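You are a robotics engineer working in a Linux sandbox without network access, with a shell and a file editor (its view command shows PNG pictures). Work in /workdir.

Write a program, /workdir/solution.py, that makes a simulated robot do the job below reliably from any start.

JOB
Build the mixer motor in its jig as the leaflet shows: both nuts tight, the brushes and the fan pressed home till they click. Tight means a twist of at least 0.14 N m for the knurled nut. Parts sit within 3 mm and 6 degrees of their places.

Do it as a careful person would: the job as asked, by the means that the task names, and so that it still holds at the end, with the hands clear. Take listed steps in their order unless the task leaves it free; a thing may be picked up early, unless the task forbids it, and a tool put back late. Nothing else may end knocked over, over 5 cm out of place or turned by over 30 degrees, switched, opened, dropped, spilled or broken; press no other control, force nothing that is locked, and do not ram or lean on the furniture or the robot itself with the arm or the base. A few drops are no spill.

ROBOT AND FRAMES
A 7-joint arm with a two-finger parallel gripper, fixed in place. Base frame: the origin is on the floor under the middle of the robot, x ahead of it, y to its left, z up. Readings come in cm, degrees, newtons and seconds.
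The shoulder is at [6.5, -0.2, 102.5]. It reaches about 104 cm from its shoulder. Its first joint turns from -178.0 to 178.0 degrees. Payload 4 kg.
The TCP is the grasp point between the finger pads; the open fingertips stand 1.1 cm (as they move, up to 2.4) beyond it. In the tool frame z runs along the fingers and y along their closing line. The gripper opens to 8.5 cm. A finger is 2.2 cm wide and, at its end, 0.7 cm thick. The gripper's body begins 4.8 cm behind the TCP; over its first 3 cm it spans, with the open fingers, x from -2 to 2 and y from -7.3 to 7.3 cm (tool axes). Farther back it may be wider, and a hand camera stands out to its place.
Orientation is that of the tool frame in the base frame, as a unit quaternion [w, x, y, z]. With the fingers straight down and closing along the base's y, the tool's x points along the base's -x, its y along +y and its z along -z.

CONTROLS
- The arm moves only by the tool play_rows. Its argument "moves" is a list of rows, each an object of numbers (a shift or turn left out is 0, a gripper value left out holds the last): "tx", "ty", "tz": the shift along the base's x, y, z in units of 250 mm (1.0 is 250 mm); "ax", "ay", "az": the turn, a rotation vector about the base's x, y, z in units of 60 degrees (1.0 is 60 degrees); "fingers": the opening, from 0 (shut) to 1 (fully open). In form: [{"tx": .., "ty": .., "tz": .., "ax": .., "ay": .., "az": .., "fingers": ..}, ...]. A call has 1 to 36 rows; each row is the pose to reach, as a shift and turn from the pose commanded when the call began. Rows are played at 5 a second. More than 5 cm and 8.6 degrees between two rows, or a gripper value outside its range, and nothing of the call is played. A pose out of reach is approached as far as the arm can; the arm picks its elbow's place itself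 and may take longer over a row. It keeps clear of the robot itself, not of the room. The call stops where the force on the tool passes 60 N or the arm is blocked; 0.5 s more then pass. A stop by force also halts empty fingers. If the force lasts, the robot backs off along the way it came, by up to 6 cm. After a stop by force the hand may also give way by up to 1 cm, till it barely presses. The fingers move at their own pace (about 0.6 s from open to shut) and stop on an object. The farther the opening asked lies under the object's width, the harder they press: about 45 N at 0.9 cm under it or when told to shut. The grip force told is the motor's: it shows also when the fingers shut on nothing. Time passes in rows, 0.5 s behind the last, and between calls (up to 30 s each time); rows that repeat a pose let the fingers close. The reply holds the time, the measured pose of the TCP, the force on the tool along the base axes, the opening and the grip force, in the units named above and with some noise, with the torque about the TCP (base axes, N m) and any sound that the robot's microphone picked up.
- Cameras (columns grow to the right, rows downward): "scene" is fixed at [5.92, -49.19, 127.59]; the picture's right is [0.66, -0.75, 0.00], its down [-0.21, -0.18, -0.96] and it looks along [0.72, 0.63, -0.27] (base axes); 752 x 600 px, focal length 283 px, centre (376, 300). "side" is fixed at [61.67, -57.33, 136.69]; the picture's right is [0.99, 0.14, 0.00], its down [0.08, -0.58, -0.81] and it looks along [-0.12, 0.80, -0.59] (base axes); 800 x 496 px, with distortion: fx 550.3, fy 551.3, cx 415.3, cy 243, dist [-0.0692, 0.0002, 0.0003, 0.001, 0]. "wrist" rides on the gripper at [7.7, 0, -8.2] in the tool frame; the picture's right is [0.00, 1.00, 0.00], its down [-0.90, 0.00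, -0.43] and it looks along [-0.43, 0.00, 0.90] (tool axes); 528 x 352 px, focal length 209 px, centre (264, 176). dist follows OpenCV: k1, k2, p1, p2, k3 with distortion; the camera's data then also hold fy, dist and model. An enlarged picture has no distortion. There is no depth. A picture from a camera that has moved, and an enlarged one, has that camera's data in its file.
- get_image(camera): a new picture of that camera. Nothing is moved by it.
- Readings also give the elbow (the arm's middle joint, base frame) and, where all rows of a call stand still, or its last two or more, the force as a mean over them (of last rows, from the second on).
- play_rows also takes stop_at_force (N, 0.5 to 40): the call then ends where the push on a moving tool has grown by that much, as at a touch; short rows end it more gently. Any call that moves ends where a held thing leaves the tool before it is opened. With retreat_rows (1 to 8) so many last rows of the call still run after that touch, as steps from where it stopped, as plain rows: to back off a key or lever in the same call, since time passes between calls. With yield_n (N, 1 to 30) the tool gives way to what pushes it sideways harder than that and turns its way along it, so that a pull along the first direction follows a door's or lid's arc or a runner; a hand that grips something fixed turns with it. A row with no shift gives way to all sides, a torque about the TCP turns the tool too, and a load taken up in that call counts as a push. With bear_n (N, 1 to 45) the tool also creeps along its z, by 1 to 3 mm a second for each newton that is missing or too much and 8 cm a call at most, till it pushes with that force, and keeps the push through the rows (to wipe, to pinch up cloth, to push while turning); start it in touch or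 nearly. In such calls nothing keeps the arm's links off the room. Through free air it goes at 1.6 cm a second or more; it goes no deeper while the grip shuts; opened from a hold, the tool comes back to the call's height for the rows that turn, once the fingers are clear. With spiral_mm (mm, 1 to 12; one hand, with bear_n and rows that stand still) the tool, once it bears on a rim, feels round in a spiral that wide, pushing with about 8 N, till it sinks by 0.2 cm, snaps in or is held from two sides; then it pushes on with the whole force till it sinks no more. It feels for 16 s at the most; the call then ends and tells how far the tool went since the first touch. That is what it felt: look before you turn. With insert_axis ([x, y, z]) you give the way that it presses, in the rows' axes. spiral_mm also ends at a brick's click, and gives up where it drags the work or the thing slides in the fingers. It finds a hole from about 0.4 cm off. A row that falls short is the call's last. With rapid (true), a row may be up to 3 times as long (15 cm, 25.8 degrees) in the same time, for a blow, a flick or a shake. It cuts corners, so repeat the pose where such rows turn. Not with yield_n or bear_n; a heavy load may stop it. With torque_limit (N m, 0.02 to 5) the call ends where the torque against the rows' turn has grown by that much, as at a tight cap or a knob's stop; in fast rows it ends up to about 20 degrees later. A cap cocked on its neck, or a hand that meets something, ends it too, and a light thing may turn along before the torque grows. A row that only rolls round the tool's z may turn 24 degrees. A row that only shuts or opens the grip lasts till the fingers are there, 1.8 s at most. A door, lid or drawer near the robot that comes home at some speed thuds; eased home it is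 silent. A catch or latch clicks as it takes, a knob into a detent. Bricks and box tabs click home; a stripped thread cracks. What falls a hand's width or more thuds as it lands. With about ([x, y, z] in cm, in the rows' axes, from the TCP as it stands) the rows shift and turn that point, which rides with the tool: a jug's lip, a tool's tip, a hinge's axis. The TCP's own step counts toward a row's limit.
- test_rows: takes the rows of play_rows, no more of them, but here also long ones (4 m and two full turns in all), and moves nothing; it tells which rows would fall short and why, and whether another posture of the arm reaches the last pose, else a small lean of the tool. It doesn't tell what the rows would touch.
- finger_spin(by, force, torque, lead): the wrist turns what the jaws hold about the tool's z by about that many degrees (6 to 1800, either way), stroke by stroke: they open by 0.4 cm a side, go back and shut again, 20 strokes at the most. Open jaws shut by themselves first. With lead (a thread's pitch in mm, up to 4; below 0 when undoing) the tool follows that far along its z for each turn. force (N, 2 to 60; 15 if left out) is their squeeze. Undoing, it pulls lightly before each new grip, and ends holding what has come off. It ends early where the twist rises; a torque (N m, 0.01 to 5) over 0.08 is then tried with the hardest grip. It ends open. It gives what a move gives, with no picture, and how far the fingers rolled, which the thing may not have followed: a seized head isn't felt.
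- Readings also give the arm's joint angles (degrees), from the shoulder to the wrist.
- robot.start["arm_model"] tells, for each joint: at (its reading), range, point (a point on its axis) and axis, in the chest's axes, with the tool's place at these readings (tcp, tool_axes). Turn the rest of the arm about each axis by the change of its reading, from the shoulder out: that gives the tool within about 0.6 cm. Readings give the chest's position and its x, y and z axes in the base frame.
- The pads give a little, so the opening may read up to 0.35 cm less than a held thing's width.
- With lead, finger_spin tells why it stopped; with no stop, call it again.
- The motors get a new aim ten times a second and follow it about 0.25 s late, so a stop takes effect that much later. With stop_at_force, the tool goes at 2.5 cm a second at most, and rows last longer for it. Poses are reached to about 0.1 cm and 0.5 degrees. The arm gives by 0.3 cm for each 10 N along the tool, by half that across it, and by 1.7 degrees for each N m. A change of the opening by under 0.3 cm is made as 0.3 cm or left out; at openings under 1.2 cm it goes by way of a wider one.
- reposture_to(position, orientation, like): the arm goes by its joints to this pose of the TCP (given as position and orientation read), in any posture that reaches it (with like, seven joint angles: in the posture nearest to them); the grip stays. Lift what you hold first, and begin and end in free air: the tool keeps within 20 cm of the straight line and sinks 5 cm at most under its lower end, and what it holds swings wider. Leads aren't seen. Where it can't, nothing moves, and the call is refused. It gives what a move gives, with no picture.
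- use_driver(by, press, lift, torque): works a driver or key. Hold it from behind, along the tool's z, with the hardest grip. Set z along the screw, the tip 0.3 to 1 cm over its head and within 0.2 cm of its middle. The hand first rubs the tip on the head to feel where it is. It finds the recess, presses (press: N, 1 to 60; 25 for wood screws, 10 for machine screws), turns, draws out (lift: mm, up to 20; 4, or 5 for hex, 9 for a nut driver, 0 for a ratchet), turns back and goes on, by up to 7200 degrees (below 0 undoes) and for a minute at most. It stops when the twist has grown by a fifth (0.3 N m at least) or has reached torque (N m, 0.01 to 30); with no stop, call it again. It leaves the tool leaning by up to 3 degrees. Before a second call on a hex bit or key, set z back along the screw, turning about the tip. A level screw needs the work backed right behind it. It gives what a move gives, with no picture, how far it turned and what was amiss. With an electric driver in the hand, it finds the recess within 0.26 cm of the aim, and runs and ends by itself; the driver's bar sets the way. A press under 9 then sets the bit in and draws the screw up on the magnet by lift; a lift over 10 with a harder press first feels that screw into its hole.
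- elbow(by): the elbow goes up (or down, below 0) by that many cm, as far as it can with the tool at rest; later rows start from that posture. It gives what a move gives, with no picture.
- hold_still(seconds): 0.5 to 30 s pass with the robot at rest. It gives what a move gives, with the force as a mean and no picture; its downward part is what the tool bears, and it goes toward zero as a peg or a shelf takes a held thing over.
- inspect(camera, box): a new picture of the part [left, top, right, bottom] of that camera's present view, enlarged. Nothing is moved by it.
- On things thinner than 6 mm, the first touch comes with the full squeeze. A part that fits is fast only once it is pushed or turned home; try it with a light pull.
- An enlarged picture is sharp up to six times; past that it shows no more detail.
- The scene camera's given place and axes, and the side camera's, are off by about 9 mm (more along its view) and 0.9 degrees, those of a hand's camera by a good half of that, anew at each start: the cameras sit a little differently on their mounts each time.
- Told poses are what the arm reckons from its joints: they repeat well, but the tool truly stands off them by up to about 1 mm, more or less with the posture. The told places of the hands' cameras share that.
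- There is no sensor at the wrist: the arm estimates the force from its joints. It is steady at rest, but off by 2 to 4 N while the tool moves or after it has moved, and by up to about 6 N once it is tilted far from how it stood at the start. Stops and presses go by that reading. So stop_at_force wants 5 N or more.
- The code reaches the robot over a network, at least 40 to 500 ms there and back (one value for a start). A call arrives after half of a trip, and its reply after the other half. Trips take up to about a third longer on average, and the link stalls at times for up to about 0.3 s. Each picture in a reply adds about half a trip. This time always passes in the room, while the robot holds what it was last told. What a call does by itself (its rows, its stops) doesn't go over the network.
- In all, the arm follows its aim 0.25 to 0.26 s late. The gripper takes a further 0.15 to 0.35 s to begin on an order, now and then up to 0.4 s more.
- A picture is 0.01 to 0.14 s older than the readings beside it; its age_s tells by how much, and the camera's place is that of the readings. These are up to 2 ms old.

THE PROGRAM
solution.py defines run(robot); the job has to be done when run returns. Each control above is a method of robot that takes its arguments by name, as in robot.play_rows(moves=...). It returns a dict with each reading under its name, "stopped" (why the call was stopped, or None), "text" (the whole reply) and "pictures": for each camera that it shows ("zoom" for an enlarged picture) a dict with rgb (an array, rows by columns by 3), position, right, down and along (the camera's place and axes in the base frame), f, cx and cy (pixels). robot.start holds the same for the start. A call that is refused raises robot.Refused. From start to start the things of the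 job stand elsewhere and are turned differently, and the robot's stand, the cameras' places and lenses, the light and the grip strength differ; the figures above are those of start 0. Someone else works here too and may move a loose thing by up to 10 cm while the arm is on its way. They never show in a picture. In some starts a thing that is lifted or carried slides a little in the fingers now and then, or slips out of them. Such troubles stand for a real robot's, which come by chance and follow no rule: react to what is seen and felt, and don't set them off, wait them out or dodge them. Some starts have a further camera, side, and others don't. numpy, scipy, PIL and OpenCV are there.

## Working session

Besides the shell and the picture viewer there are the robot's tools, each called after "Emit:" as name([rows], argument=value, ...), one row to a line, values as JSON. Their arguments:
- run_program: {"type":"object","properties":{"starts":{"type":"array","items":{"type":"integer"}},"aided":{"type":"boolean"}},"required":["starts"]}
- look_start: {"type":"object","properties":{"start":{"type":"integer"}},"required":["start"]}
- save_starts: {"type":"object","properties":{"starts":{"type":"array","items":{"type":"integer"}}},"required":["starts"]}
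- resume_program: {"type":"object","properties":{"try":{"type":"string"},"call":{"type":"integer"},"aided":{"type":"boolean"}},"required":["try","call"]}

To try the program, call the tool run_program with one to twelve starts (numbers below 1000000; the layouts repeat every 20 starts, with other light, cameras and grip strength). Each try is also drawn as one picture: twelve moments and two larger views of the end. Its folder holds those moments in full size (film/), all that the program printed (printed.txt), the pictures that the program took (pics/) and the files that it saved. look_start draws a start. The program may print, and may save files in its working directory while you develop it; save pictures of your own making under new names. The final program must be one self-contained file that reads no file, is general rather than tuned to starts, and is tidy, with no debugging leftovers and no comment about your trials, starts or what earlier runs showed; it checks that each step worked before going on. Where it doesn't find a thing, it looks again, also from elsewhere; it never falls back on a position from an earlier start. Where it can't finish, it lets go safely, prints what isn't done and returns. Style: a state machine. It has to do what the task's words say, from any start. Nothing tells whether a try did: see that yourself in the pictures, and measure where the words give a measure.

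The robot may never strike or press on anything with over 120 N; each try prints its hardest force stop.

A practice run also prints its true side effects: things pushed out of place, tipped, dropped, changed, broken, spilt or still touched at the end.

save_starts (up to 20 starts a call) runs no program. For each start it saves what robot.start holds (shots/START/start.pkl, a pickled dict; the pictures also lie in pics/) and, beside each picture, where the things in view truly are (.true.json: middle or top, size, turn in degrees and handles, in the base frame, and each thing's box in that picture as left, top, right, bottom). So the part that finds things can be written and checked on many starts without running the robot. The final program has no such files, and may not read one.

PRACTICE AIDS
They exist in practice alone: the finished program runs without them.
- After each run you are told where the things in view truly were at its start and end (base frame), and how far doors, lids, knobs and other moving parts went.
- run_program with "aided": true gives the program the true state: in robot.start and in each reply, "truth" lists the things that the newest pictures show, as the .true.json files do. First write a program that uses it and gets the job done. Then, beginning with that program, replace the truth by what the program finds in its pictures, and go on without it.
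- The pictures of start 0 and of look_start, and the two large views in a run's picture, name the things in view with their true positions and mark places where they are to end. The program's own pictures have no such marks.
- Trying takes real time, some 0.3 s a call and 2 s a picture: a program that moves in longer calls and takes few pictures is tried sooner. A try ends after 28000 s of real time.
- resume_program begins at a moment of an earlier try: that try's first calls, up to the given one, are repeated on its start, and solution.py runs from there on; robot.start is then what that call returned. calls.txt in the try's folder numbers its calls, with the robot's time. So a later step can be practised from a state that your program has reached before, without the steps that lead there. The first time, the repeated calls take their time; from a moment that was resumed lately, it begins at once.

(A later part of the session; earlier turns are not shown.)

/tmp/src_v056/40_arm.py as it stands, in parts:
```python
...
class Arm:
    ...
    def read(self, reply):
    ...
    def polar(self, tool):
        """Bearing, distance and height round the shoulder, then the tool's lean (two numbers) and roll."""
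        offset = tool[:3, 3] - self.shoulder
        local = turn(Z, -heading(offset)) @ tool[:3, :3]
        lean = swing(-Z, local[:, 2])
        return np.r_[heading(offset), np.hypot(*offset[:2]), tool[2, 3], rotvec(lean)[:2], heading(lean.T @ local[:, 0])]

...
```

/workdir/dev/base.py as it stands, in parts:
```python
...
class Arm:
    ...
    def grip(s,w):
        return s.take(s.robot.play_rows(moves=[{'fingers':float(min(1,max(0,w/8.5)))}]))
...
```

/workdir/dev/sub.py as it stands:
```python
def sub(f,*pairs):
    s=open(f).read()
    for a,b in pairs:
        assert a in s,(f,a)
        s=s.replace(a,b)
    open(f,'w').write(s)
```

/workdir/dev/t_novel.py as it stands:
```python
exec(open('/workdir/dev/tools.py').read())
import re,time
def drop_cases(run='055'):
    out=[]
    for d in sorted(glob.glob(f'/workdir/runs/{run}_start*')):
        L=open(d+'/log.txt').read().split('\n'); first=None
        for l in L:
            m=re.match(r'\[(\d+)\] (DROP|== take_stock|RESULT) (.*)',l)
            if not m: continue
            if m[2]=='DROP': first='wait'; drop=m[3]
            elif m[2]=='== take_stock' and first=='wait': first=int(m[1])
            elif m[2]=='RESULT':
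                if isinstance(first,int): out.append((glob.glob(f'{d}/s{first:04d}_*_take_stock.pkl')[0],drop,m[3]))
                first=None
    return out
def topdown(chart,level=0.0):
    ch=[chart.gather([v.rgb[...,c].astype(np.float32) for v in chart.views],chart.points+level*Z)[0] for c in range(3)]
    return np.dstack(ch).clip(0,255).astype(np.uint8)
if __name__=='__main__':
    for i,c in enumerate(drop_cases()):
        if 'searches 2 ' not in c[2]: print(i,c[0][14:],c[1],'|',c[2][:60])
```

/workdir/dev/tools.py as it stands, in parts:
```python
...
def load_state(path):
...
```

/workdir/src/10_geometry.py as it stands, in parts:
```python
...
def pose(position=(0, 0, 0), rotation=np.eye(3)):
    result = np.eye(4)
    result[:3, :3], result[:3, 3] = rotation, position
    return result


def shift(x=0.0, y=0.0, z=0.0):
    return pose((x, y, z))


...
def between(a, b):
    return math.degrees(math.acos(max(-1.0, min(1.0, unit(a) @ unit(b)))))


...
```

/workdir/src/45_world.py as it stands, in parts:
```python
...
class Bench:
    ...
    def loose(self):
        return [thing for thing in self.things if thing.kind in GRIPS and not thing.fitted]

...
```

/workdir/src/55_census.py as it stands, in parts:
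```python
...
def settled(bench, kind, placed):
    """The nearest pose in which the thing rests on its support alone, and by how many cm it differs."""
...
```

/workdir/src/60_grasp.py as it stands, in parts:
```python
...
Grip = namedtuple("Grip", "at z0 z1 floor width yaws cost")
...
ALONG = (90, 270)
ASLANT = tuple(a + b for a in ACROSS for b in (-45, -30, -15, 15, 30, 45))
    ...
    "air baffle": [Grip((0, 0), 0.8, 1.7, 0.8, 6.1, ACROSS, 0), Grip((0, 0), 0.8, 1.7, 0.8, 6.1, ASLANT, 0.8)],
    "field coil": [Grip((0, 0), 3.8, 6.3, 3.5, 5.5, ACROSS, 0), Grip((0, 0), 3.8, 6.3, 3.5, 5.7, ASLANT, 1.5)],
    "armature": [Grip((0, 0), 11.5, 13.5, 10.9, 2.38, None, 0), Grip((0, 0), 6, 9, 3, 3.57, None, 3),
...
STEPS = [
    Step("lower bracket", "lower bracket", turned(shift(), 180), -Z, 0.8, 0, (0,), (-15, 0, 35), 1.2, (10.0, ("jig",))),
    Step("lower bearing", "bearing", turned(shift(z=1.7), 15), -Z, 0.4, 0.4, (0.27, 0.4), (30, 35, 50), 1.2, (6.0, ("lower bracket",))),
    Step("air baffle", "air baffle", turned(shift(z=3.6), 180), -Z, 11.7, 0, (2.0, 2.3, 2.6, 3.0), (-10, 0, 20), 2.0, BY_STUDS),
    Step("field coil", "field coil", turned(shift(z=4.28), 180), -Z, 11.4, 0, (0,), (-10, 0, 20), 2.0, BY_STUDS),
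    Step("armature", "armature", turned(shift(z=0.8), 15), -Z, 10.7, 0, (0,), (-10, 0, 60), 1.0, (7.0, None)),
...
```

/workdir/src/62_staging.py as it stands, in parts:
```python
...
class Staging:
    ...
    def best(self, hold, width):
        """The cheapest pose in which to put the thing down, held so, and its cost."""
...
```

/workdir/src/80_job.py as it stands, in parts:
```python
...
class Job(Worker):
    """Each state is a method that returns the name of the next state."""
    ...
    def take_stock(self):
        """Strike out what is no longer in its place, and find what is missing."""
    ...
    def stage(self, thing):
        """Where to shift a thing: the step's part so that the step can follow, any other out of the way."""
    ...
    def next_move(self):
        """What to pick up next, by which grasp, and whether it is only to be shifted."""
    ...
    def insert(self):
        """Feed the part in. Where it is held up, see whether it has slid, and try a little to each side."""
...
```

```bash
cd /workdir && cat /tmp/t4.py; cat dev/h_drop2.py; ls runs/057_start240 | grep plan | head -50; cat dev/tools.py
```

```text
__name__='x'
exec(open('/workdir/dev/t_novel.py').read())
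C=drop_cases()
for i in map(int,sys.argv[1:]):
    job=load_state(C[i][0]); job.take_stock(); t0=time.time()
    Job.frame = property(lambda self: self.jig.pose @ shift(z=1.0))
    p=job.part=[t for t in job.bench.loose() if t.kind==job.step.kind][0]; p.pose=settled(job.bench,p.kind,p.pose)[0]; p.flat=False
    try: thing,g,st=job.next_move()
    except Trouble as e: print(i,e); continue
    c,placed=job.stage(thing).best(g.hold,g.grip.width)
    print(i,thing.kind,g.pitch,g.grip.width,'pick',job.arm.polar(thing.pose@g.hold).round(),'put',job.arm.polar(placed@g.hold).round(),'tilt',round(between(placed[:3,2],Z)),'cost',round(c,1),'t',round(time.time()-t0),settled(job.bench,p.kind,placed)[1])
# drop parts again and again, and recover them; nothing is assembled
import random
ORDER = globals().get('ORDER', [13, 13, 13, 7, 7, 7, 2, 2, 2, 3, 4, 0]); T = {'k': 0, 'dropped': False}
_leave, _choose = Job.leave, Job.choose
Job.step = property(lambda self: STEPS[ORDER[min(T['k'], len(ORDER) - 1)]])
Job.frame = property(lambda self: self.jig.pose @ shift(z=1.0))
def where(kind):
    LOG['truth'].clear()
    for cam in LOG['robot'].start['pictures']: LOG['robot'].get_image(camera=cam)
    return [t for t in LOG['truth'].values() if NAMES.get(t['name']) == kind]
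def result(self, how):
    log('RESULT', self.step.title, how, 'troubles', self.troubles, 'searches', self.searches, T.get('lay'), self.reason if how != 'ok' else '')
    self.troubles, self.searches, T['dropped'] = 0, 1, False
def bring(self):
    arm = self.arm; rnd = random.Random(LOG['robot'].calls + int(1000 * arm.eye.mount[0, 3]))
    self.check_hold()
    if self.unsure: raise Trouble('slid too far')
    placing = best_placing(arm, self.room(), self.step, self.frame, self.hold, self.grasp.grip.width)
    if placing.home is None: raise Trouble('cannot be fitted')
    if T['dropped']:
        result(self, 'ok')
        if ORDER[T['k'] + 1:T['k'] + 2] != [ORDER[T['k']]]:
            T['next'] = True
            return 'set_down'
        T['k'] += 1
    self.bias, self.placing = np.eye(4), placing
    path = route(arm, self.room(), self.goal(self.step.lead + self.step.hover), arm.opening, 2.5)
    arm.play(path[:rnd.randint(2, max(3, int(0.7 * len(path))))]); arm.gripping = False
    arm.set_fingers(self.grasp.grip.width + 0.5); log('DROP', self.held.kind, fmt(arm.tool[:3, 3]))
    arm.robot.hold_still(seconds=3); T['lay'] = [(t['centre'], t['tilt']) for t in where(self.held.kind)]; log('LIES', T['lay'])
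    T['dropped'] = True
    if any(c[2] < 60 for c, _ in T['lay']): self.searches = 9
    raise Trouble('dropped', 'slipped')
def leave(self):
    _leave(self)
    if T['k'] >= len(ORDER) or not self.bench: return None
    kind = self.step.kind; result(self, 'FAIL'); now = where(kind); log('TRUTH', [(t['centre'], t['tilt']) for t in now])
    self.bench.things = [t for t in self.bench.things if t.kind != kind]
    for i in range(KINDS[kind].count):
        t = from_truth(now[i]) if i < len(now) else Thing(kind, pose((-50, -50 - 20 * T['k'], 10 * i))); t.fitted = True; self.bench.things.append(t)
    while T['k'] < len(ORDER) and self.step.kind == kind: T['k'] += 1
    return 'choose'
def choose(self):
    if T.pop('next', False): T['k'] += 1
    return 'leave' if T['k'] >= len(ORDER) else _choose(self)
def trace(self):
    self.bench.things.remove(self.part); return 'survey'
Job.bring, Job.leave, Job.choose, Job.trace = bring, leave, choose, trace
s0083_0_plan.pkl
s0156_0_plan.pkl
s0231_0_plan.pkl
s0307_0_plan.pkl
s0332_0_plan.pkl
s0407_0_plan.pkl
s0480_0_plan.pkl
s0554_0_plan.pkl
s0632_0_plan.pkl
s0637_0_plan.pkl
s0709_0_plan.pkl
s0731_0_plan.pkl
s0798_0_plan.pkl
s0869_0_plan.pkl
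s0877_0_plan.pkl
s0941_0_plan.pkl
s0948_0_plan.pkl
s1009_0_plan.pkl
s1016_0_plan.pkl
s1081_0_plan.pkl
s1088_0_plan.pkl
s1264_0_plan.pkl
s1290_0_plan.pkl
s1365_0_plan.pkl
s1391_0_plan.pkl
s1465_0_plan.pkl
s1489_0_plan.pkl
import sys, pickle, glob, json
sys.path.insert(0,'/workdir/dev')
_src=''.join(open(f).read() for f in sorted(glob.glob('/workdir/src/*.py')))
exec(compile(_src,'all_src','exec'),globals())
np.set_printoptions(precision=3,suppress=True,linewidth=200)
M0=pose([7.557,-0.03,-8.234],np.array([[0,1,0],[-0.90265,0,-0.43037],[-0.43037,0,0.90265]]).T)
class E:
    mount=M0.copy(); doubt=0.6
def campose(z):
    return pose(z['position'],Rotation.from_matrix(np.column_stack([z['right'],z['down'],z['along']])).as_matrix())
def mkview(z,eye=E): return View(z,campose(z)@inv(M0),z.get('w',8.5),eye)
def rectify(v,frame,half,res=0.02,grid=1.0):
    hx,hy=half
    xs=np.arange(-hx,hx,res); ys=np.arange(hy,-hy,-res)
    P=np.stack(np.meshgrid(xs,ys,[0.]),-1)[:,:,0]
    px=v.project(carry(frame,P)).astype(np.float32)
    im=cv2.remap(v.rgb,px[...,0],px[...,1],cv2.INTER_CUBIC)
    if grid:
        o=im.copy()
        for g in np.arange(-20,20,grid):
            c=(255,0,0) if abs(g)<1e-6 else (0,255,0)
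            cv2.line(o,(int(round((g+hx)/res)),0),(int(round((g+hx)/res)),5000),c,1); cv2.line(o,(0,int(round((hy-g)/res))),(5000,int(round((hy-g)/res))),c,1)
        im=cv2.addWeighted(im,0.7,o,0.3,0)
    return im
def overlay(v,items,sc=1.0,others=(),crop=False):
    im=cv2.resize(v.rgb,None,fx=sc,fy=sc,interpolation=cv2.INTER_CUBIC)
    for solid,at in items:
        e=v.visible(solid,at,others)
        for u,w in (v.project(carry(at,e[:,:3]))+0.5)*sc-0.5:
            cv2.circle(im,(int(u*16),int(w*16)),10,(0,255,0),-1,cv2.LINE_AA,4)
    return im
def sheet(ims,cols,out='/tmp/m1.png'):
    h=max(i.shape[0] for i in ims); w=max(i.shape[1] for i in ims)
    ims=[np.pad(i,((0,h-i.shape[0]),(0,w-i.shape[1]),(0,0))) for i in ims]
    while len(ims)%cols: ims.append(np.zeros_like(ims[0]))
    cv2.imwrite(out,np.vstack([np.hstack(ims[i:i+cols]) for i in range(0,len(ims),cols)])[...,::-1])
def loop_report(solid,pairs,spread=0.04):
    """per rim: outward and height correction from (view,pose) pairs"""
    for k,prism in enumerate(solid.prisms):
        for t,z in ((0,prism.z0),(1,prism.z1)):
            p,n=prism.outline(0.02); tree=cKDTree(np.c_[p+n*prism.flare*t,np.full(len(p),z)])
            trs=[]
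            for v,at in pairs:
                e=v.visible(solid,at); d,i=tree.query(e[:,:3]); m=(d<0.015)&(abs(e[:,5])<0.1)
                if m.sum()<5: continue
                e=e[m]; nn=np.c_[n[i[m]],np.zeros(m.sum())]
                tc=inv(v.camera)@at; tr=Trace(v,e,tc,0.2)
                J=[]
                for dd in (nn,np.tile(Z,(len(nn),1))):
                    J.append(((v.pixels(carry(tc,e[:,:3]+1e-3*dd))-tr.origin)*tr.normal).sum(1)/1e-3)
                trs.append((tr,np.stack(J,1)))
            if not trs: continue
            x=np.zeros(2)
            for sp in (spread,spread,spread,spread*.6,spread*.6,0.015,0.015,0.015):
                A=np.eye(2)*0.3; b=-0.3*x; W=[]
                for tr,J in trs:
                    g,w=tr.match(J@x,sp); Jc=J/tr.scale; A=A+Jc.T@(Jc*w[:,None]); b=b+Jc.T@(g*w); W.append(w)
                x=x+np.linalg.solve(A,b)
            W=np.concatenate(W); size=2*(prism.half+prism.flare*t)
            if W.mean()>0.15: print(f'  {k} {"cut" if prism.cut else "add"} at {prism.at} size {size} -> {size+2*x[0]}  z {z:.2f} -> {z+x[1]:.3f}  n={len(W)} w={W.mean():.2f}')
def load_state(path):
    class U(pickle.Unpickler):
        def persistent_load(self, i):
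            if i == 'chart': return load_chart(U, os.path.dirname(path))
            return None if i == 'robot' else globals()[i[6:]] if i.startswith('class') else SOLIDS[i[6:]]
    path=path if path.startswith('/') else '/workdir/runs/'+path
    job=U(open(path,'rb')).load()[0]; job.__dict__.setdefault('first_chart',None)
    for t in job.bench.things if job.bench else (): t.__dict__.setdefault('doubted',False)
    return job
import os
def load_chart(U, d):
    c = Chart.__new__(Chart); c.views, o = U(open(d + '/chart.pkl', 'rb')).load(); c.open = [p.astype(np.float32) for p in o]; c.ground = [hue_map(v, 'table', 'wood') for v in c.views]
    return c
NAMES = {"lower bracket": "lower bracket", "sealed bearing": "bearing", "mixer armature": "armature", "air baffle": "air baffle", "field coil": "field coil", "upper bracket": "upper bracket", "spacer sleeve": "sleeve", "knurled nut": "nut", "carbon brush": "brush", "cooling fan": "fan", "drilled block": "block", "parts board": "board", "leaflet": "leaflet"}
def note(*a,**k): pass
def from_truth(t):
    kind = NAMES.get(t['name'])
    if not kind: return None
    R = turn(Z, t['yaw']); c = np.array(t['centre'], float)
    if kind == 'leaflet': return Thing(kind, pose(np.r_[c[:2], 72] - R @ Y * 9.65, R @ turn(X, 62.5)))
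    if kind == 'brush': R = turn(Z, t['yaw'] + 90)
    elif t['tilt'] > 5: R = R @ turn(X, t['tilt'])
    th=Thing(kind, pose(c - R @ SOLIDS[kind].middle, R)); th.tilt=t['tilt']
    return th
def load_data(path):
    d=pickle.load(open(path+'/data.pkl','rb')); eye=Eye(d['told']); eye.mount=d['mount']; eye.doubt=0.25
    def mk(z): return View(dict(z,rgb=cv2.imdecode(z['png'],1)),z['tool'],z['w'],eye)
    d['eye']=eye; d['survey']=[mk(z) for z in d['survey']]; d['mk']=mk
    d['things']=[x for x in map(from_truth,d.get('truth2',d['truth'])) if x]
    return d
```

```bash
cd /workdir && cat > /tmp/e1.py <<'E'
import sys; sys.path.insert(0,'/workdir/dev')
from sub import sub
sub('60_grasp.py' if False else '/workdir/src/60_grasp.py',('''Grip((0, 0), 3.8, 6.3, 3.5, 5.7, ASLANT, 1.5)],''','''Grip((0, 0), 3.8, 6.3, 3.5, 5.7, ASLANT, 1.5),
                   Grip((0, 0), 6.5, 7.2, None, 5.0, ALONG, 2)],'''))
E
cat dev/sub.py; grep -h "RESULT\|TRUTH" runs/057_start24[038]/log.txt | grep -A1 coil; cat dev/t_novel.py | head -30
```

```text
def sub(f,*pairs):
    s=open(f).read()
    for a,b in pairs:
        assert a in s,(f,a)
        s=s.replace(a,b)
    open(f,'w').write(s)
[1256] RESULT field coil FAIL troubles 11 searches 9 [([38.4, 36.8, 74.8], 90)] no field coil is to be found
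[1259] TRUTH [([38.4, 36.8, 74.8], 90)]
--
[1498] RESULT field coil FAIL troubles 11 searches 9 [([41.5, 57.7, 74.8], 90)] no field coil is to be found
[1501] TRUTH [([41.5, 57.7, 74.8], 90)]
--
[2290] RESULT field coil FAIL troubles 12 searches 9 [([47.0, 57.3, 74.8], 90)] no field coil is to be found
[2293] TRUTH [([47.0, 57.3, 74.8], 90)]
exec(open('/workdir/dev/tools.py').read())
import re,time
def drop_cases(run='055'):
    out=[]
    for d in sorted(glob.glob(f'/workdir/runs/{run}_start*')):
        L=open(d+'/log.txt').read().split('\n'); first=None
        for l in L:
            m=re.match(r'\[(\d+)\] (DROP|== take_stock|RESULT) (.*)',l)
            if not m: continue
            if m[2]=='DROP': first='wait'; drop=m[3]
            elif m[2]=='== take_stock' and first=='wait': first=int(m[1])
            elif m[2]=='RESULT':
                if isinstance(first,int): out.append((glob.glob(f'{d}/s{first:04d}_*_take_stock.pkl')[0],drop,m[3]))
                first=None
    return out
def topdown(chart,level=0.0):
    ch=[chart.gather([v.rgb[...,c].astype(np.float32) for v in chart.views],chart.points+level*Z)[0] for c in range(3)]
    return np.dstack(ch).clip(0,255).astype(np.uint8)
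if __name__=='__main__':
    for i,c in enumerate(drop_cases()):
        if 'searches 2 ' not in c[2]: print(i,c[0][14:],c[1],'|',c[2][:60])
```

```bash
cd /workdir && python /tmp/e1.py && cat > /tmp/t5.py <<'E'
__name__='x'
exec(open('/workdir/dev/t_novel.py').read())
C=[c for c in drop_cases('057') if 'coil' in c[2]]
for c in C:
    print(c)
    job=load_state(c[0]); job.take_stock(); t0=time.time()
    Job.frame = property(lambda self: self.jig.pose @ shift(z=1.0))
    Job.step = property(lambda self: STEPS[3])
    p=job.part=[t for t in job.bench.loose() if t.kind=='field coil'][0]; p.pose=settled(job.bench,p.kind,p.pose)[0]
    print(p.pose)
    try: thing,g,st=job.next_move()
    except Trouble as e: print(e); continue
    if not st: print('direct',g.pitch); continue
    c,placed=job.stage(thing).best(g.hold,g.grip.width)
    print(thing.kind,g.pitch,g.grip.width,g.hold[:3,3],'pick',job.arm.polar(thing.pose@g.hold).round(),'put',job.arm.polar(placed@g.hold).round(),'tilt',round(between(placed[:3,2],Z)),'cost',round(c,1),'t',round(time.time()-t0),settled(job.bench,p.kind,placed)[1])
E
python /tmp/t5.py
```

```text
('/workdir/runs/057_start240/s0861_0_take_stock.pkl', 'field coil [51.95 30.87 89.94]', 'field coil FAIL troubles 11 searches 9 [([38.4, 36.8, 74.8], 90)] no field coil is to be found')
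[[ 0.158 -0.     0.987 34.839]
 [ 0.987  0.    -0.158 37.464]
 [ 0.     1.     0.    74.789]
 [ 0.     0.     0.     1.   ]]
field coil 40 5.0 [-0.    -1.653  8.198] pick [ 53.  47.  76. -44. -23. 117.] put [ 43.  61.  80. -27. -29. -43.] tilt 0 cost 1.4 t 6 0.0
('/workdir/runs/057_start243/s1042_0_take_stock.pkl', 'field coil [38.64 56.23 90.63]', 'field coil FAIL troubles 11 searches 9 [([41.5, 57.7, 74.8], 90)] no field coil is to be found')
[[-0.927 -0.     0.376 40.259]
 [ 0.376 -0.     0.927 54.356]
 [ 0.     1.     0.    74.739]
 [ 0.     0.     0.     1.   ]]
field coil -100 5.0 [0.    0.888 7.587] pick [  59.   72.   76.    2.  -10. -171.] put [ 45.  62.  76.   3.  10. -15.] tilt 90 cost 12.7 t 3 0.0
('/workdir/runs/057_start248/s1811_0_take_stock.pkl', 'field coil [42.05 43.58 90.77]', 'field coil FAIL troubles 12 searches 9 [([47.0, 57.3, 74.8], 90)] no field coil is to be found')
[[ 0.092 -0.     0.996 43.467]
 [ 0.996  0.    -0.092 57.715]
 [ 0.     1.     0.    74.748]
 [ 0.     0.     0.     1.   ]]
field coil 80 5.0 [-0.    -0.583  7.846] pick [ 57.  69.  75.  -9.  -5. 117.] put [ 54.  66.  80.  47. -64.  36.] tilt 0 cost 5.8 t 4 0.0
('/workdir/runs/057_start251/s1617_0_take_stock.pkl', 'field coil [23.16 46.62 85.01]', 'field coil ok troubles 1 searches 2 [([24.2, 56.2, 74.8], 90)] ')
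[[ 0.771 -0.501  0.392 22.835]
 [ 0.329 -0.214 -0.92  59.673]
 [ 0.545  0.839  0.    74.851]
 [ 0.     0.     0.     1.   ]]
field coil -30 5.7 [0.215 0.215 5.575] pick [ 71.  58.  75.  46. -40.  35.] put [ 72.  58.  78. -27.  14.  63.] tilt 0 cost 1.0 t 13 0.0
```

```bash
cd /workdir && cat src/80_job.py
```

```text
# ---------------------------------------------------------------- the state machine

PECKS = [(0.11, angle) for angle in (0, 180, 60, 240, 120, 300)] + [(0.22, angle) for angle in range(0, 360, 40)]
BRUSH_TRIES = [(0, 0), (0, 0.14), (0, -0.14), (0.13, 0.05), (-0.13, 0.05), (0, 0.28), (0, -0.26),
               (0.13, 0.2), (-0.13, 0.2), (0.13, -0.12), (-0.13, -0.12), (0.25, 0.05), (-0.25, 0.05)]
CIRCLES = [(radius, angle) for radius in (0.1, 0.2) for angle in range(0, 360, 45)]
SPAN = (-34, 104)                                          # the bearings that the survey takes in
RINGS = ((42, -8, 18), (53, -13, 15), (62, -18, 13))       # distance, lean and spacing of the survey's views
FAIR = 4.0                                                 # a grasp that costs more is worth a regrasp
PATIENCE = 12                                              # troubles in one step before the job is given up
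MENDS = {"bearing": "seat", "nut": "screw", "brush": "pinch", "fan": "seat"}


class Job(Worker):
    """Each state is a method that returns the name of the next state."""

    def __init__(self, robot):
        super().__init__(robot)
        self.jig = self.part = self.views = self.first_chart = self.chosen = self.placing = self.bias = self.reason = None
        self.done, self.flaws = [], []
        self.staging = self.entering = self.fast = False
        self.troubles = self.searches = self.mends = 0

    @property
    def step(self):
        return STEPS[len(self.done)]

    @property
    def frame(self):
        """The motor's frame: that of the lower bracket, once it stands in the jig."""
        return self.done[0].pose if self.done else self.jig.pose @ shift(z=1.0)

    def advance(self, state):
        """Run one state. Returns the next one, which after a trouble is its remedy."""
        try:
            return getattr(self, state)()
        except (Trouble, self.arm.robot.Refused, ArithmeticError, LookupError, ValueError, cv2.error) as trouble:
            note(f"TROUBLE in {state}: {trouble}" + ("" if isinstance(trouble, Trouble) else traceback.format_exc()[-600:]))
            self.troubles, self.reason = self.troubles + 1, str(trouble)
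            if self.troubles > PATIENCE + 6:
                return None
            if self.troubles > PATIENCE + (3 if self.arm.gripping else 0):
                return "leave"
            return getattr(trouble, "remedy", "recover")

    # -- after a trouble

    def recover(self):
        if self.held:
            return "withdraw" if self.entering else "set_down"
        return "verify" if self.entering else "choose" if self.bench else "survey"

    def withdraw(self):
        """Draw the part back out the way it came, to put it down and take it anew."""
        self.entering = not self.edge_on(self.backed_off(), 0.3, 12)
        return "release" if self.entering else "set_down"

    def slipped(self):
        """The part has left the fingers: it may be on its way into the motor, or anywhere on the table."""
        thing = self.held
        thing.pose, thing.examined = self.arm.tool @ inv(self.hold), False
        self.held = self.grasp = self.hold = None
        self.arm.go(shift(z=3) @ self.arm.tool, 0.8)
        self.entering = bool(self.placing) and math.dist(thing.centre[:2], self.jig.centre[:2]) < 9
        if self.entering:
            return "trace"
        self.bench.things.remove(thing)
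        return "survey"

    def leave(self):
        """Ease down whatever is still in the hand, and draw the hand clear."""
        if self.arm.gripping:
            self.edge_on(pose(Z * (self.bench.height - self.room().lowest(self.arm.tool, self.arm.opening))) @ self.arm.tool, 0.4)
            self.let_go()
        self.held = None
        if self.bench:
            self.rise()
        return None

    # -- finding things

    def glide(self, polar):
        """Move through the free air high over the bench."""
        arm = self.arm
        for _ in range(4):
            if arm.play(eased(arm, arm.here(), np.array(polar, float), 4.0), FULL_OPEN):
                return
            if not arm.shied:
                break
        raise Trouble("the arm was stopped on its way")

    def survey(self):
        """Take pictures all over the table; each new search does so from other places."""
        arm, level, self.entering = self.arm, self.arm.shoulder[2] + 4.5, False
        if self.bench:
            self.rise()
        else:
            arm.go(shift(z=max(0.0, level + 2 - arm.tool[2, 3])) @ arm.tool, 3.0, FULL_OPEN)
            arm.reposture(0)
        self.views, span = [], SPAN
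        for ring, (distance, lean, spacing) in enumerate(RINGS):
            bearings = np.arange(span[1] - self.searches * 0.4 % 1 * spacing, span[0] - spacing / 2, -spacing)
            bearings, views = bearings[::-1] if ring == 1 else bearings, []
            for bearing in bearings:
                self.glide([bearing, distance - 2 * (self.searches % 3), level, 0, lean, 0])
                views.append(arm.look([132, 12 - 6 * ring, 396, 188 - 6 * ring]))
            if arm.eye.table is None:
                arm.eye.table = table_colour([view.rgb for view in views])
            seen = [bearing for bearing, view in zip(bearings, views) if hue_map(view, "table")[:120, 130:400].mean() > 0.05]
            span = np.clip((min(seen) - 18, max(seen) + 18), *SPAN) if seen else span
            self.views += [view for view in views if hue_map(view, "table").mean() > 0.02]
        self.searches += 1
        return "take_stock" if self.bench else "calibrate"

    def calibrate(self):
        """Find the jig, and with it the true place of the hand camera."""
        arm, views = self.arm, []
        placed = find_jig(self.views, table_height(self.views))
        if placed is None:
            raise Trouble("the jig is not in sight")
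        jig = Thing("jig", placed)
        bearing, top = arm.polar(placed)[0], placed[:3, 3] + 1.8 * Z
        for roll, lean, height in ((-120, (0, 0), 22), (-120, (0, 0), 36), (0, (0, 0), 36), (0, (0, 0), 22),
                                   (0, (30, 0), 21), (0, (-30, 0), 21), (0, (0, -28), 21), (120, (0, 0), 22)):
            rotation = arm.from_polar([bearing, 1, 0, *lean, roll])[:3, :3]
            self.glide(arm.polar(pose(top + rotation[:, 2] * height / rotation[2, 2], rotation)))
            arm.raise_elbow(6)
            views.append(arm.look_at(jig.skin[::20], 2.0))
        jig.pose, misfit = calibrate(arm.eye, views, placed)
        note("calibrated", jig=jig.pose[:3, 3], misfit=misfit)
        if misfit > 0.12:
            raise Trouble("the views of the jig disagree")
        self.jig, self.bench = jig, Bench(jig.pose[2, 3])
        self.bench.things.append(jig)
        return "take_stock"

    def missing(self):
        return [kind for kind in KINDS for _ in range(KINDS[kind].count - len(self.bench.all(kind)))]

    def take_stock(self):
        """Strike out what is no longer in its place, and find what is missing."""
        bench = self.bench
        if not bench.all("leaflet"):
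            bench.things += find_leaflet(Chart(bench, self.views, self.jig.centre, 70, 0.8), self.arm.shoulder)
        chart = Chart(bench, self.views, self.jig.centre, 62)
        bench.outline = table_outline(chart)
        bench.things = [thing for thing in bench.things if thing.fitted or thing.kind not in KINDS or still_there(chart, thing)]
        census(chart, self.missing(), self.first_chart)
        note("stock", job=self)
        self.views, self.first_chart = None, self.first_chart or chart
        return "survey" if self.searches == 1 and (self.missing() or not bench.all("leaflet")) else "choose"

    def refute(self, thing, why):
        """Strike out a thing that was likely never there, and look for it anew."""
        self.bench.things.remove(thing)
        self.bench.mirages.append(thing)
        raise Trouble(why, "survey")

    def examine(self, thing):
        """Look at a loose thing from close by, to see just how it lies; in doubt, from a third side too."""
        views = self.views_of(thing)
        placed, share, flat = fit_closely(self.bench, thing, views)
        if share > 0.15 and (share < 0.36 or not flat):
            views.append(self.view_of(thing, views, 2.0))
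            placed, share, flat = fit_closely(self.bench, thing, views)
        note("located", thing, placed, share, views, flat=flat)
        if share < (0.28 if thing.solid.size > 3 else 0.33):
            self.refute(thing, f"the {thing.kind} is not where it was seen")
        thing.pose, thing.flat, thing.examined = placed, flat, True

    # -- choosing what to pick up, and how

    def choose(self):
        self.entering, self.placing = False, None
        if len(self.done) == len(STEPS) or self.troubles > PATIENCE:
            return "leave"
        loose = [thing for thing in self.bench.loose() if thing.kind == self.step.kind]
        if not loose:
            self.reason = f"no {self.step.kind} is to be found"
            return "survey" if self.searches < 9 else "leave"
        self.arm.raise_elbow(35)
        self.part = min(loose, key=lambda thing: np.linalg.norm(thing.centre - self.jig.centre) - 30 * thing.shifts)
        self.examine(self.part)
        return "plan"

    def step_cost(self, thing, *ignored):
        return grasp_for_step(self.arm, self.room(thing, *ignored), thing, self.step, self.frame)

    def stage(self, thing):
        """Where to shift a thing: the step's part so that the step can follow, any other out of the way."""
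        def sequel(shifted):
            if thing is self.part:
                handy = 1.5 * Z - unit((shifted.centre - self.arm.shoulder) * (1, 1, 0))
                return min(self.step_cost(shifted, thing)[0], 13 - 3 * shifted.pose[:3, 2] @ handy)
            distance = np.linalg.norm(shifted.centre - self.part.centre)
            return 6 * ramp(distance, 16, 8) + between(shifted.pose[:3, 2], Z) / 15 * (thing.kind not in ("armature", "sleeve"))

        return Staging(self.arm, self.bench, thing, sequel)

    def neighbours(self, thing):
        """The other loose things, the nearest first, each with its distance."""
        tree = cKDTree(thing.skin)
        others = [(tree.query(other.skin)[0].min(), other) for other in self.bench.loose() if other is not thing]
        return sorted(others, key=lambda pair: pair[0])

    def way_to_shift(self, thing, chain=()):
        """The thing and a grasp to shift it by; or, if others hinder that, one of them and a grasp for that."""
        near = [other for distance, other in self.neighbours(thing) if distance < 6 and other not in chain]
        loads = [other for other in near if lies_on(other, thing)]
        if not loads and thing.shifts < 3:
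            options = []
            for placed in either_end(thing.kind, thing.pose):
                thing.pose = placed
                options.append((*self.stage(thing).grasp(), placed))
            _, grasp, thing.pose = min(options, key=lambda option: option[0])
            if grasp:
                return thing, grasp
        for other in (loads or near)[:3] if len(chain) < 2 else ():
            found = self.way_to_shift(other, (*chain, thing))
            if found:
                return found
        return None

    def next_move(self):
        """What to pick up next, by which grasp, and whether it is only to be shifted."""
        part, loose = self.part, self.bench.loose()
        for thing in loose if not self.done else ():
            found = thing is not part and crowds(thing, self.frame) and self.way_to_shift(thing, (part,))
            if found:
                return (*found, True)
        cost, grasp = self.step_cost(part)
        ready = grasp and (part.flat or part.shifts > 1) and not any(lies_on(other, part) for other in loose if other is not part)
        if ready and (cost < FAIR or part.shifts):
            return part, grasp, False
        if part.shifts and not grasp:
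            for thing in sorted(loose, key=lambda thing: min(np.linalg.norm(thing.centre - at.centre) for at in (part, self.jig)))[1:5]:
                found = self.step_cost(part, thing)[1] and self.way_to_shift(thing, (part,))
                if found:
                    return (*found, True)
        found = self.way_to_shift(part)
        if found:
            return (*found, True)
        if grasp:
            return part, grasp, False
        if part.doubted:
            self.refute(part, f"there is no way to grasp the {part.kind}")
        part.doubted = True
        raise Trouble(f"there is no way to grasp the {part.kind}")

    def plan(self):
        """Settle on the next move, looking closely at whatever the hand or the thing would pass narrowly."""
        doubtful = [other for distance, other in self.neighbours(self.part) if distance < 1.0 and not other.examined]
        if not doubtful:
            thing, grasp, self.staging = self.next_move()
            self.chosen = (thing, grasp)
            tools = [thing.pose @ grasp.hold @ shift(z=-back) for back in (0, 2, 4.5)]
            doubtful = [other for other in self.bench.loose() if not other.examined
                        and (other is thing or min(hand_gap(tool, open_wide(grasp.grip), other.skin) for tool in tools) < 0.9)]
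            note("grasp", kind=thing.kind, staging=self.staging, pitch=grasp.pitch, hold=grasp.hold[:3, 3], polar=self.arm.polar(tools[0]))
        for other in doubtful:
            self.examine(other)
        return "plan" if doubtful else "pick"

    def pick(self):
        self.take(*self.chosen)
        return "set_down" if self.staging else "bring"

    def set_down(self):
        """Put the thing in the hand down on bare table; or back where it was, if it is about to slip or nothing better is found."""
        arm, thing, goal = self.arm, self.held, None
        for _ in range(3):
            if not self.check_hold() and goal is not None:
                break
            at_origin = apart(arm.tool, shift(z=4) @ self.origin) < 0.5
            placed = None if self.unsure and at_origin else self.stage(thing).best(self.hold, self.grasp.grip.width)[1]
            goal = self.origin if placed is None else placed @ self.hold
            goal = shift(z=max(0.0, self.bench.height + 0.12 - hand_lowest(goal, self.grasp.grip.width))) @ goal
            note("set down", back=placed is None, at=goal[:3, 3], polar=arm.polar(goal))
            if placed is None and at_origin:
                break
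            self.travel(shift(z=3 if placed is not None else 4) @ goal)
        if self.edge_on(shift(z=0.7) @ goal, 0.5, 9):
            arm.go(shift(z=0.5) @ goal, 0.2)
            arm.go(goal, 0.1, stop_at_force=7)
        self.check_hold(least=1)
        self.let_go()
        thing.examined, thing.flat, thing.shifts = False, True, thing.shifts + (placed is not None)
        arm.go(arm.tool @ shift(z=-4.5), 0.8)
        if placed is None:
            raise Trouble(f"the {thing.kind} had to be put back", "choose")
< truncated lines 293-361 >
...ound, 0.5), entry, *step.guide)
        self.line_up()
        if step.kind == "brush":
            return "plug"
        self.heed_slide(1)
        return "insert"

    def line_up(self):
        """Creep up to the entry, correcting as the part comes on."""
        arm, step = self.arm, self.step
        for gap in (0.9, 0.5, 0.35, 0.25, 0.2, 0.2):
            arm.go(self.goal(step.lead + gap), 0.4 if gap > 0.6 else 0.2)
            off = carry(arm.tool @ inv(self.hold), (0, 0, 0)) - carry(self.goal(step.lead + gap) @ inv(self.hold), (0, 0, 0))
            if gap < 0.4 and np.linalg.norm(np.cross(off, self.way)) < 0.04:
                break
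        note("aimed", gap=gap, off=off)

    def feed(self, end):
        """Go on, slowly at first, until the part is this far short of home. Returns whether it got there."""
        first = max(end, self.shortfall() - 0.9)
        return self.edge_on(self.goal(first), 0.1) and (first == end or self.edge_on(self.goal(end), 0.3))

    def insert(self):
        """Feed the part in. Where it is held up, see whether it has slid, and try a little to each side."""
        arm, step, drop = self.arm, self.step, self.placing.drop
        tries, centre, deepest = 0, self.bias, self.shortfall()
        side, enough = unit(np.cross(self.way, self.frame[:3, 0])), max(drop, step.tight) + 0.25
        while not self.feed(drop if drop > 0.4 else -0.4) and self.shortfall() > enough:
            slid = self.check_hold(least=1)
            short = self.shortfall()
            note("held up", short=short, force=arm.force, tries=tries)
            if tries == len(PECKS) or slid and farthest(self.held.solid, arm.tool @ inv(self.hold), self.goal(short) @ inv(self.hold)) > 0.8:
                raise Trouble(f"the {step.title} does not go in")
            if short < enough:
                break
            if short < deepest - 0.6:
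                tries, centre, deepest = 0, self.bias, short
            arm.go(pose(-self.way * 0.4) @ arm.tool, 0.2)
            radius, angle = PECKS[tries]
            self.bias, tries = pose(turn(self.way, angle) @ side * radius * (not slid)) @ centre, tries + 1
            arm.go(self.goal(short + 0.3), 0.1)
        note("inserted", short=self.shortfall(), force=arm.force, off=arm.tool[:3, 3] - self.goal(0)[:3, 3])
        if step.kind == "bearing":
            self.press(self.goal(0), 12, 0.3 if step.title == "lower bearing" else None)
        if step.kind == "fan":
            self.press(self.goal(0), 46)
        if step.kind in ("bearing", "nut"):
            self.let_go()
            return MENDS[step.kind]
        return "release"

    def press(self, home, most, slack=None):
        """Push toward this pose of the tool, on its line, till a click is heard or the force is `most`; then ease off.

        With `slack`, a stop that near to the pose will do; held up farther off, the tool feels round in a small circle.
        Returns how far short of the pose it stopped.
        """
        arm, way, side = self.arm, self.way, unit(np.cross(self.way, self.frame[:3, 0]))
        arm.aim, start, rest = arm.tool, arm.tool, arm.force
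        offsets, offset, gain, stride = iter(CIRCLES), np.zeros(3), 0.0, 0.0
        for _ in range(70):
            error = home[:3, 3] + offset - arm.tool[:3, 3]
            ahead, pushing = error @ way, (rest - arm.force) @ way
            note("push", short=ahead, off=error - way * ahead, force=arm.force, sound=arm.heard)
            if "snap" in arm.heard or ahead < -0.45 or slack and ahead < slack and gain < 0.03 and pushing > 20:
                break
            if pushing > most - 1.5:
                radius, angle = next(offsets, (None, None))
                if slack is None or ahead < slack or radius is None:
                    break
                error = error - offset
                offset = turn(way, angle) @ side * radius
                error = error + offset
            stride = np.clip((most - pushing) / 24, -0.1, 0.55 if gain > 0.6 * stride > 0 and ahead > 1.1 else 0.25)
            before = arm.tool[:3, 3]
            if not arm.push(way * stride + 0.8 * (error - way * ahead), 0.2):
                break
            gain = (arm.tool[:3, 3] - before) @ way
        eased_off = pose(way * ((arm.tool[:3, 3] - start[:3, 3]) @ way) + offset) @ start
        arm.play(arm.line(arm.aim, eased_off, 0.4), base=arm.aim)
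        return ahead

    def seat(self):
        """Press a bearing, or a fan that has not clicked, home with the fingertips; a cocked bearing also at its rim."""
        arm, thing, short = self.arm, self.part, max(self.shortfall(), 0.0)
        opening = 1.1 if self.step.title == "upper bearing" else 0.5
        rotation = (self.home @ self.chosen[1].hold)[:3, :3]
        edge = -1.1 if rotation[2, 0] > 0.2 else 0
        goal = pose(carry(self.home, (0, 0, thing.solid.high[2])) - rotation @ (edge, 0, tip_reach(opening)), rotation)
        if self.mends:
            self.travel(shift(z=short + 3) @ goal, opening)
        else:
            arm.go(shift(z=1.3) @ arm.tool, 0.4)
            arm.set_fingers(opening)
        for aside in (0,) if not edge else (0.65, -0.65, 0) if self.mends else (0, 0.65, -0.65, 0):
            spot = pose(unit(rotation[:, 0] * (1, 1, 0)) * aside) @ goal
            arm.go(shift(z=short + 0.5) @ spot, 0.3)
            arm.go(shift(z=short + 0.3) @ spot, 0.1)
            arm.go(shift(z=-0.2) @ spot, 0.1, stop_at_force=6)
            left = self.press(spot, 46 if self.mends or not edge else 36, 0.07 if thing.kind == "bearing" and not aside else None)
            note("seated", aside=aside, left=left)
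            if left < 0.08 and not aside:
                break
            arm.go(shift(z=0.6) @ arm.tool, 0.3)
        arm.go(shift(z=4) @ arm.tool, 0.8)
        return "verify"

    def screw(self):
        """Take a nut that sits on its stud squarely, and turn it down tight."""
        arm, grasp = self.arm, self.chosen[1]
        tool = pose(-self.way * max(self.shortfall(), 0.0)) @ self.home @ grasp.hold
        if self.mends:
            self.travel(shift(z=3) @ tool, open_wide(grasp.grip))
        if apart(arm.tool, tool) > 0.08 or between(arm.tool[:3, 2], tool[:3, 2]) > 1.5:
            self.edge_on(tool, 0.2)
        for _ in range(4):
            arm.read(arm.robot.finger_spin(by=900, force=15, torque=0.25, lead=1.0))
            note("spun", width=arm.opening, left=(arm.tool[:3, 3] - (self.home @ grasp.hold)[:3, 3]), text=arm.stopped)
            if arm.stopped:
                break
        self.fast, arm.aim = "torque asked for" in (arm.stopped or ""), arm.tool
        arm.go(shift(z=4) @ arm.tool, 0.8)
        return "verify"

    def give(self):
        """How far the top of the motor has given way to the part."""
        top = self.done[7]
        view = self.arm.look_at(top.skin[::10], 1.0)
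        shifts = np.arange(-0.6, 1.2, 0.04)
        scores = sweep(top.solid, self.bias @ top.pose, shifts[:, None] * self.way, [view], 0.08, self.bench.screens(top.centre, top))
        note("give", shift=shifts[scores.argmax()], score=scores.max(), show=([view], [(top.solid, pose(shifts[scores.argmax()] * self.way) @ self.bias @ top.pose)]))
        return shifts[scores.argmax()]

    def plug(self):
        """Slide a brush part way into its holder. A miss is seen, not felt: the motor tips that easily."""
        arm, step, centre = self.arm, self.step, self.bias
        across = np.cross(Z, self.way)
        for aside, up in BRUSH_TRIES:
            if aside or up:
                self.bias = pose(across * aside + Z * up) @ centre
                self.line_up()
            arm.push(self.way * (self.shortfall() - step.lead + 0.55), 0.09)
            if self.shortfall() + self.give() < step.lead - 0.22:
                break
            arm.push(-self.way * 0.85, 0.15)
            if self.give() < -0.15:
                break
        else:
            raise Trouble("the brush finds no way in")
        for reach in (0.15, 0.25, 0.35):
            arm.push(self.way * (self.shortfall() - 0.8), 0.09)
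            if self.shortfall() + self.give() < 0.97:
                break
            wiggle = [pose(d * reach * k) @ arm.aim for d in (Z, across, Z) for k in (0.5, 1, 0.5, 0, -0.5, -1, -0.5, 0)]
            arm.play(wiggle, base=arm.aim)
        short = self.shortfall()
        self.let_go()
        self.part.pose = pose(-self.way * short) @ self.frame @ self.placing.home
        arm.go(shift(z=4) @ arm.tool, 0.5)
        return "pinch"

    def pinch(self):
        """Squeeze a brush home: one finger on its cap, the other behind the upper bracket."""
        arm, brush, top = self.arm, self.part, self.done[7]
        home = self.frame @ self.placing.home
        width = 6.76
        poses = [home @ shift(3.2) @ spin(Z, -12 * side) @ pose((-1.41, -2.15 * side, 0.4), tool_down(yaw))
                 for side in (1, -1) for yaw in (90, -90)]
        tips = min(poses, key=lambda tool: strain(arm, tool @ shift(z=-2)))
        self.travel(tips @ shift(z=-7.5), FULL_OPEN)
        view = arm.look_at(np.vstack([top.skin[::10], brush.skin[::10]]), 0.8)
        bias = self.anchor(view, top.centre, 6.0, ("upper bracket",))
        shorts, screens = np.arange(-0.1, 1.5, 0.04), self.bench.screens(brush.centre, brush)
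        found = []
        for sag in (0, 3, 6, 9, 12):
            placed = bias @ home @ shift(1.2, 0, 0.7) @ spin(Y, -sag) @ shift(-1.2, 0, -0.7)
            scores = sweep(brush.solid, placed, -shorts[:, None] * self.way, [view], 0.08, screens)
            found.append((scores.max(), shorts[scores.argmax()], 2.9 * math.tan(math.radians(sag)), placed))
        score, short, sag, placed = max(found, key=lambda f: f[0])
        note("brush stands", short=short, sag=sag, score=[f[0] for f in found], show=([view], [(brush.solid, pose(-self.way * short) @ placed)]))

        def hand(left, opening, rise):
            """The pose with the outer finger on the cap of a brush that is `left` short of home."""
            return pose(Z * rise - self.way * (left + (width - opening) / 2)) @ bias @ tips @ shift(z=-tip_reach(opening))

        start = hand((short + FULL_OPEN - width) / 2, FULL_OPEN, -sag / 2)
        arm.go(shift(z=2.4) @ start, 0.6)
        arm.go(shift(z=2.0) @ start, 0.2)
        arm.go(start, 0.2, stop_at_force=7)
        note("pinch stopped", when=arm.stopped, off=arm.tool[:3, 3] - start[:3, 3], force=arm.force)
        if sag > 0.2:
            arm.go(hand(short - 0.2, FULL_OPEN, -sag / 2), 0.1)
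            arm.go(hand(short - 0.45, FULL_OPEN, sag / 2), 0.08)
            short -= 0.3
        last = -1.1
        for left in np.arange(short + 0.1, -1.2, -0.36):
            opening = width + max(left, 0)
            arm.play([hand(max(left, 0), opening, sag / 2)] * 2, width + left, base=arm.aim)
            note("push", left=left, width=arm.opening, force=arm.force, torque=arm.torque, sound=arm.heard)
            if left < last:
                break
            if "snap" in arm.heard:
                last = max(last, min(left, -0.1))
        arm.play([hand(0.8, FULL_OPEN, sag / 2)], FULL_OPEN, base=arm.aim)
        arm.go(shift(z=5) @ arm.tool, 0.6)
        return "verify"

    def release(self):
        self.let_go()
        self.arm.go(shift(z=4) @ self.arm.tool, 0.8)
        return "verify"

    # -- checking a step

    def motor_views(self, margin):
        """Two views of the part, each set right by the parts that are in place."""
        views = self.views_of(self.part, margin)
        for view in views:
            view.tool = inv(self.anchor(view, self.part.pose[:3, 3])) @ view.tool
        return views

    def standing(self, placed):
        """How far a part in this pose is short of home, and whether it is on its way there: in line and not tilted."""
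        home, middle = self.frame @ self.placing.home, self.part.solid.middle
        offset = carry(home, middle) - carry(placed, middle)
        upright = between(placed[:3, 2], home[:3, 2]) < (14 if self.part.kind in MENDS else 5)
        return float(offset @ self.way), upright and np.linalg.norm(np.cross(offset, self.way)) < 0.4

    def verify(self):
        """See that the part sits in its place, and has clicked or is tight if it should be."""
        thing = self.part
        thing.pose = self.frame @ self.placing.home
        views, screens = self.motor_views(2.0), self.bench.screens(thing.centre, thing)
        placed, share = refine(thing.solid, thing.pose, views, (0.1, 0.1, 0.2, 3, 3, 2), 0.4, screens)
        note("verified", thing, placed, share, views, local=(inv(self.frame) @ placed)[:3, 3], tilt=between(placed[:3, 2], Z))
        short, in_line = self.standing(placed)
        if thing.kind == "bearing":
            self.fast = short < 0.06 and between(placed[:3, 2], Z) < 4
        self.fast = self.fast or thing.kind in ("brush", "fan") and "snap" in self.arm.heard
        if share < (0.3 if self.mends else 0.38) or short > 0.24 or not in_line:
            raise Trouble(f"the {self.step.title} is not in its place", "trace")
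        if not self.fast and self.mends < 3:
            self.mends += 1
            raise Trouble(f"the {self.step.title} is not fast", MENDS[thing.kind])
        if not self.fast:
            self.flaws.append(f"the {self.step.title} is not fast")
        thing.pose = refine(thing.solid, thing.pose, views, (0.1, 0.1, 0.002, 0.02, 0.02, 1), 0.3, screens)[0]
        thing.fitted = True
        self.done.append(thing)
        self.troubles, self.searches = 0, 1
        return "choose"

    def trace(self):
        """Look for the part all along its way into the motor, and choose how to go on from there."""
        thing, lead, home = self.part, self.step.lead, self.frame @ self.placing.home
        thing.pose = pose(-self.way * lead / 2) @ home
        views, screens = self.motor_views(2.5 + lead / 2), self.bench.screens(thing.centre, thing)
        guesses = [nudged(home, np.r_[-self.way * short, turn(Z, yaw) @ X * tilt], thing.solid.middle)
                   for short in np.arange(0, lead + 1.1, 1.0) for tilt, yaw in [(0, 0)] + [(8, yaw) for yaw in range(0, 360, 90)]]
        tried = sorted((search(thing.solid, guess, views, 0.75, 0.15, (0,), 0.6, screens) for guess in guesses), key=lambda pair: -pair[1])
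        placed, share = max((refine(thing.solid, guess, views, (0.3, 0.3, 0.3, 6, 6, 5), 0.3, screens) for guess, _ in tried[:4]),
                            key=lambda pair: pair[1])
        note("traced", thing, placed, share, views, standing=self.standing(placed))
        if share < 0.36:
            self.bench.things.remove(thing)
            return "survey"
        thing.pose, thing.shifts, self.mends = placed, 0, self.mends + 1
        short, in_line = self.standing(placed)
        if in_line and short < 0.2:
            return "verify"
        return MENDS[thing.kind] if in_line and thing.kind in MENDS and short < lead - 0.1 else "choose"
```

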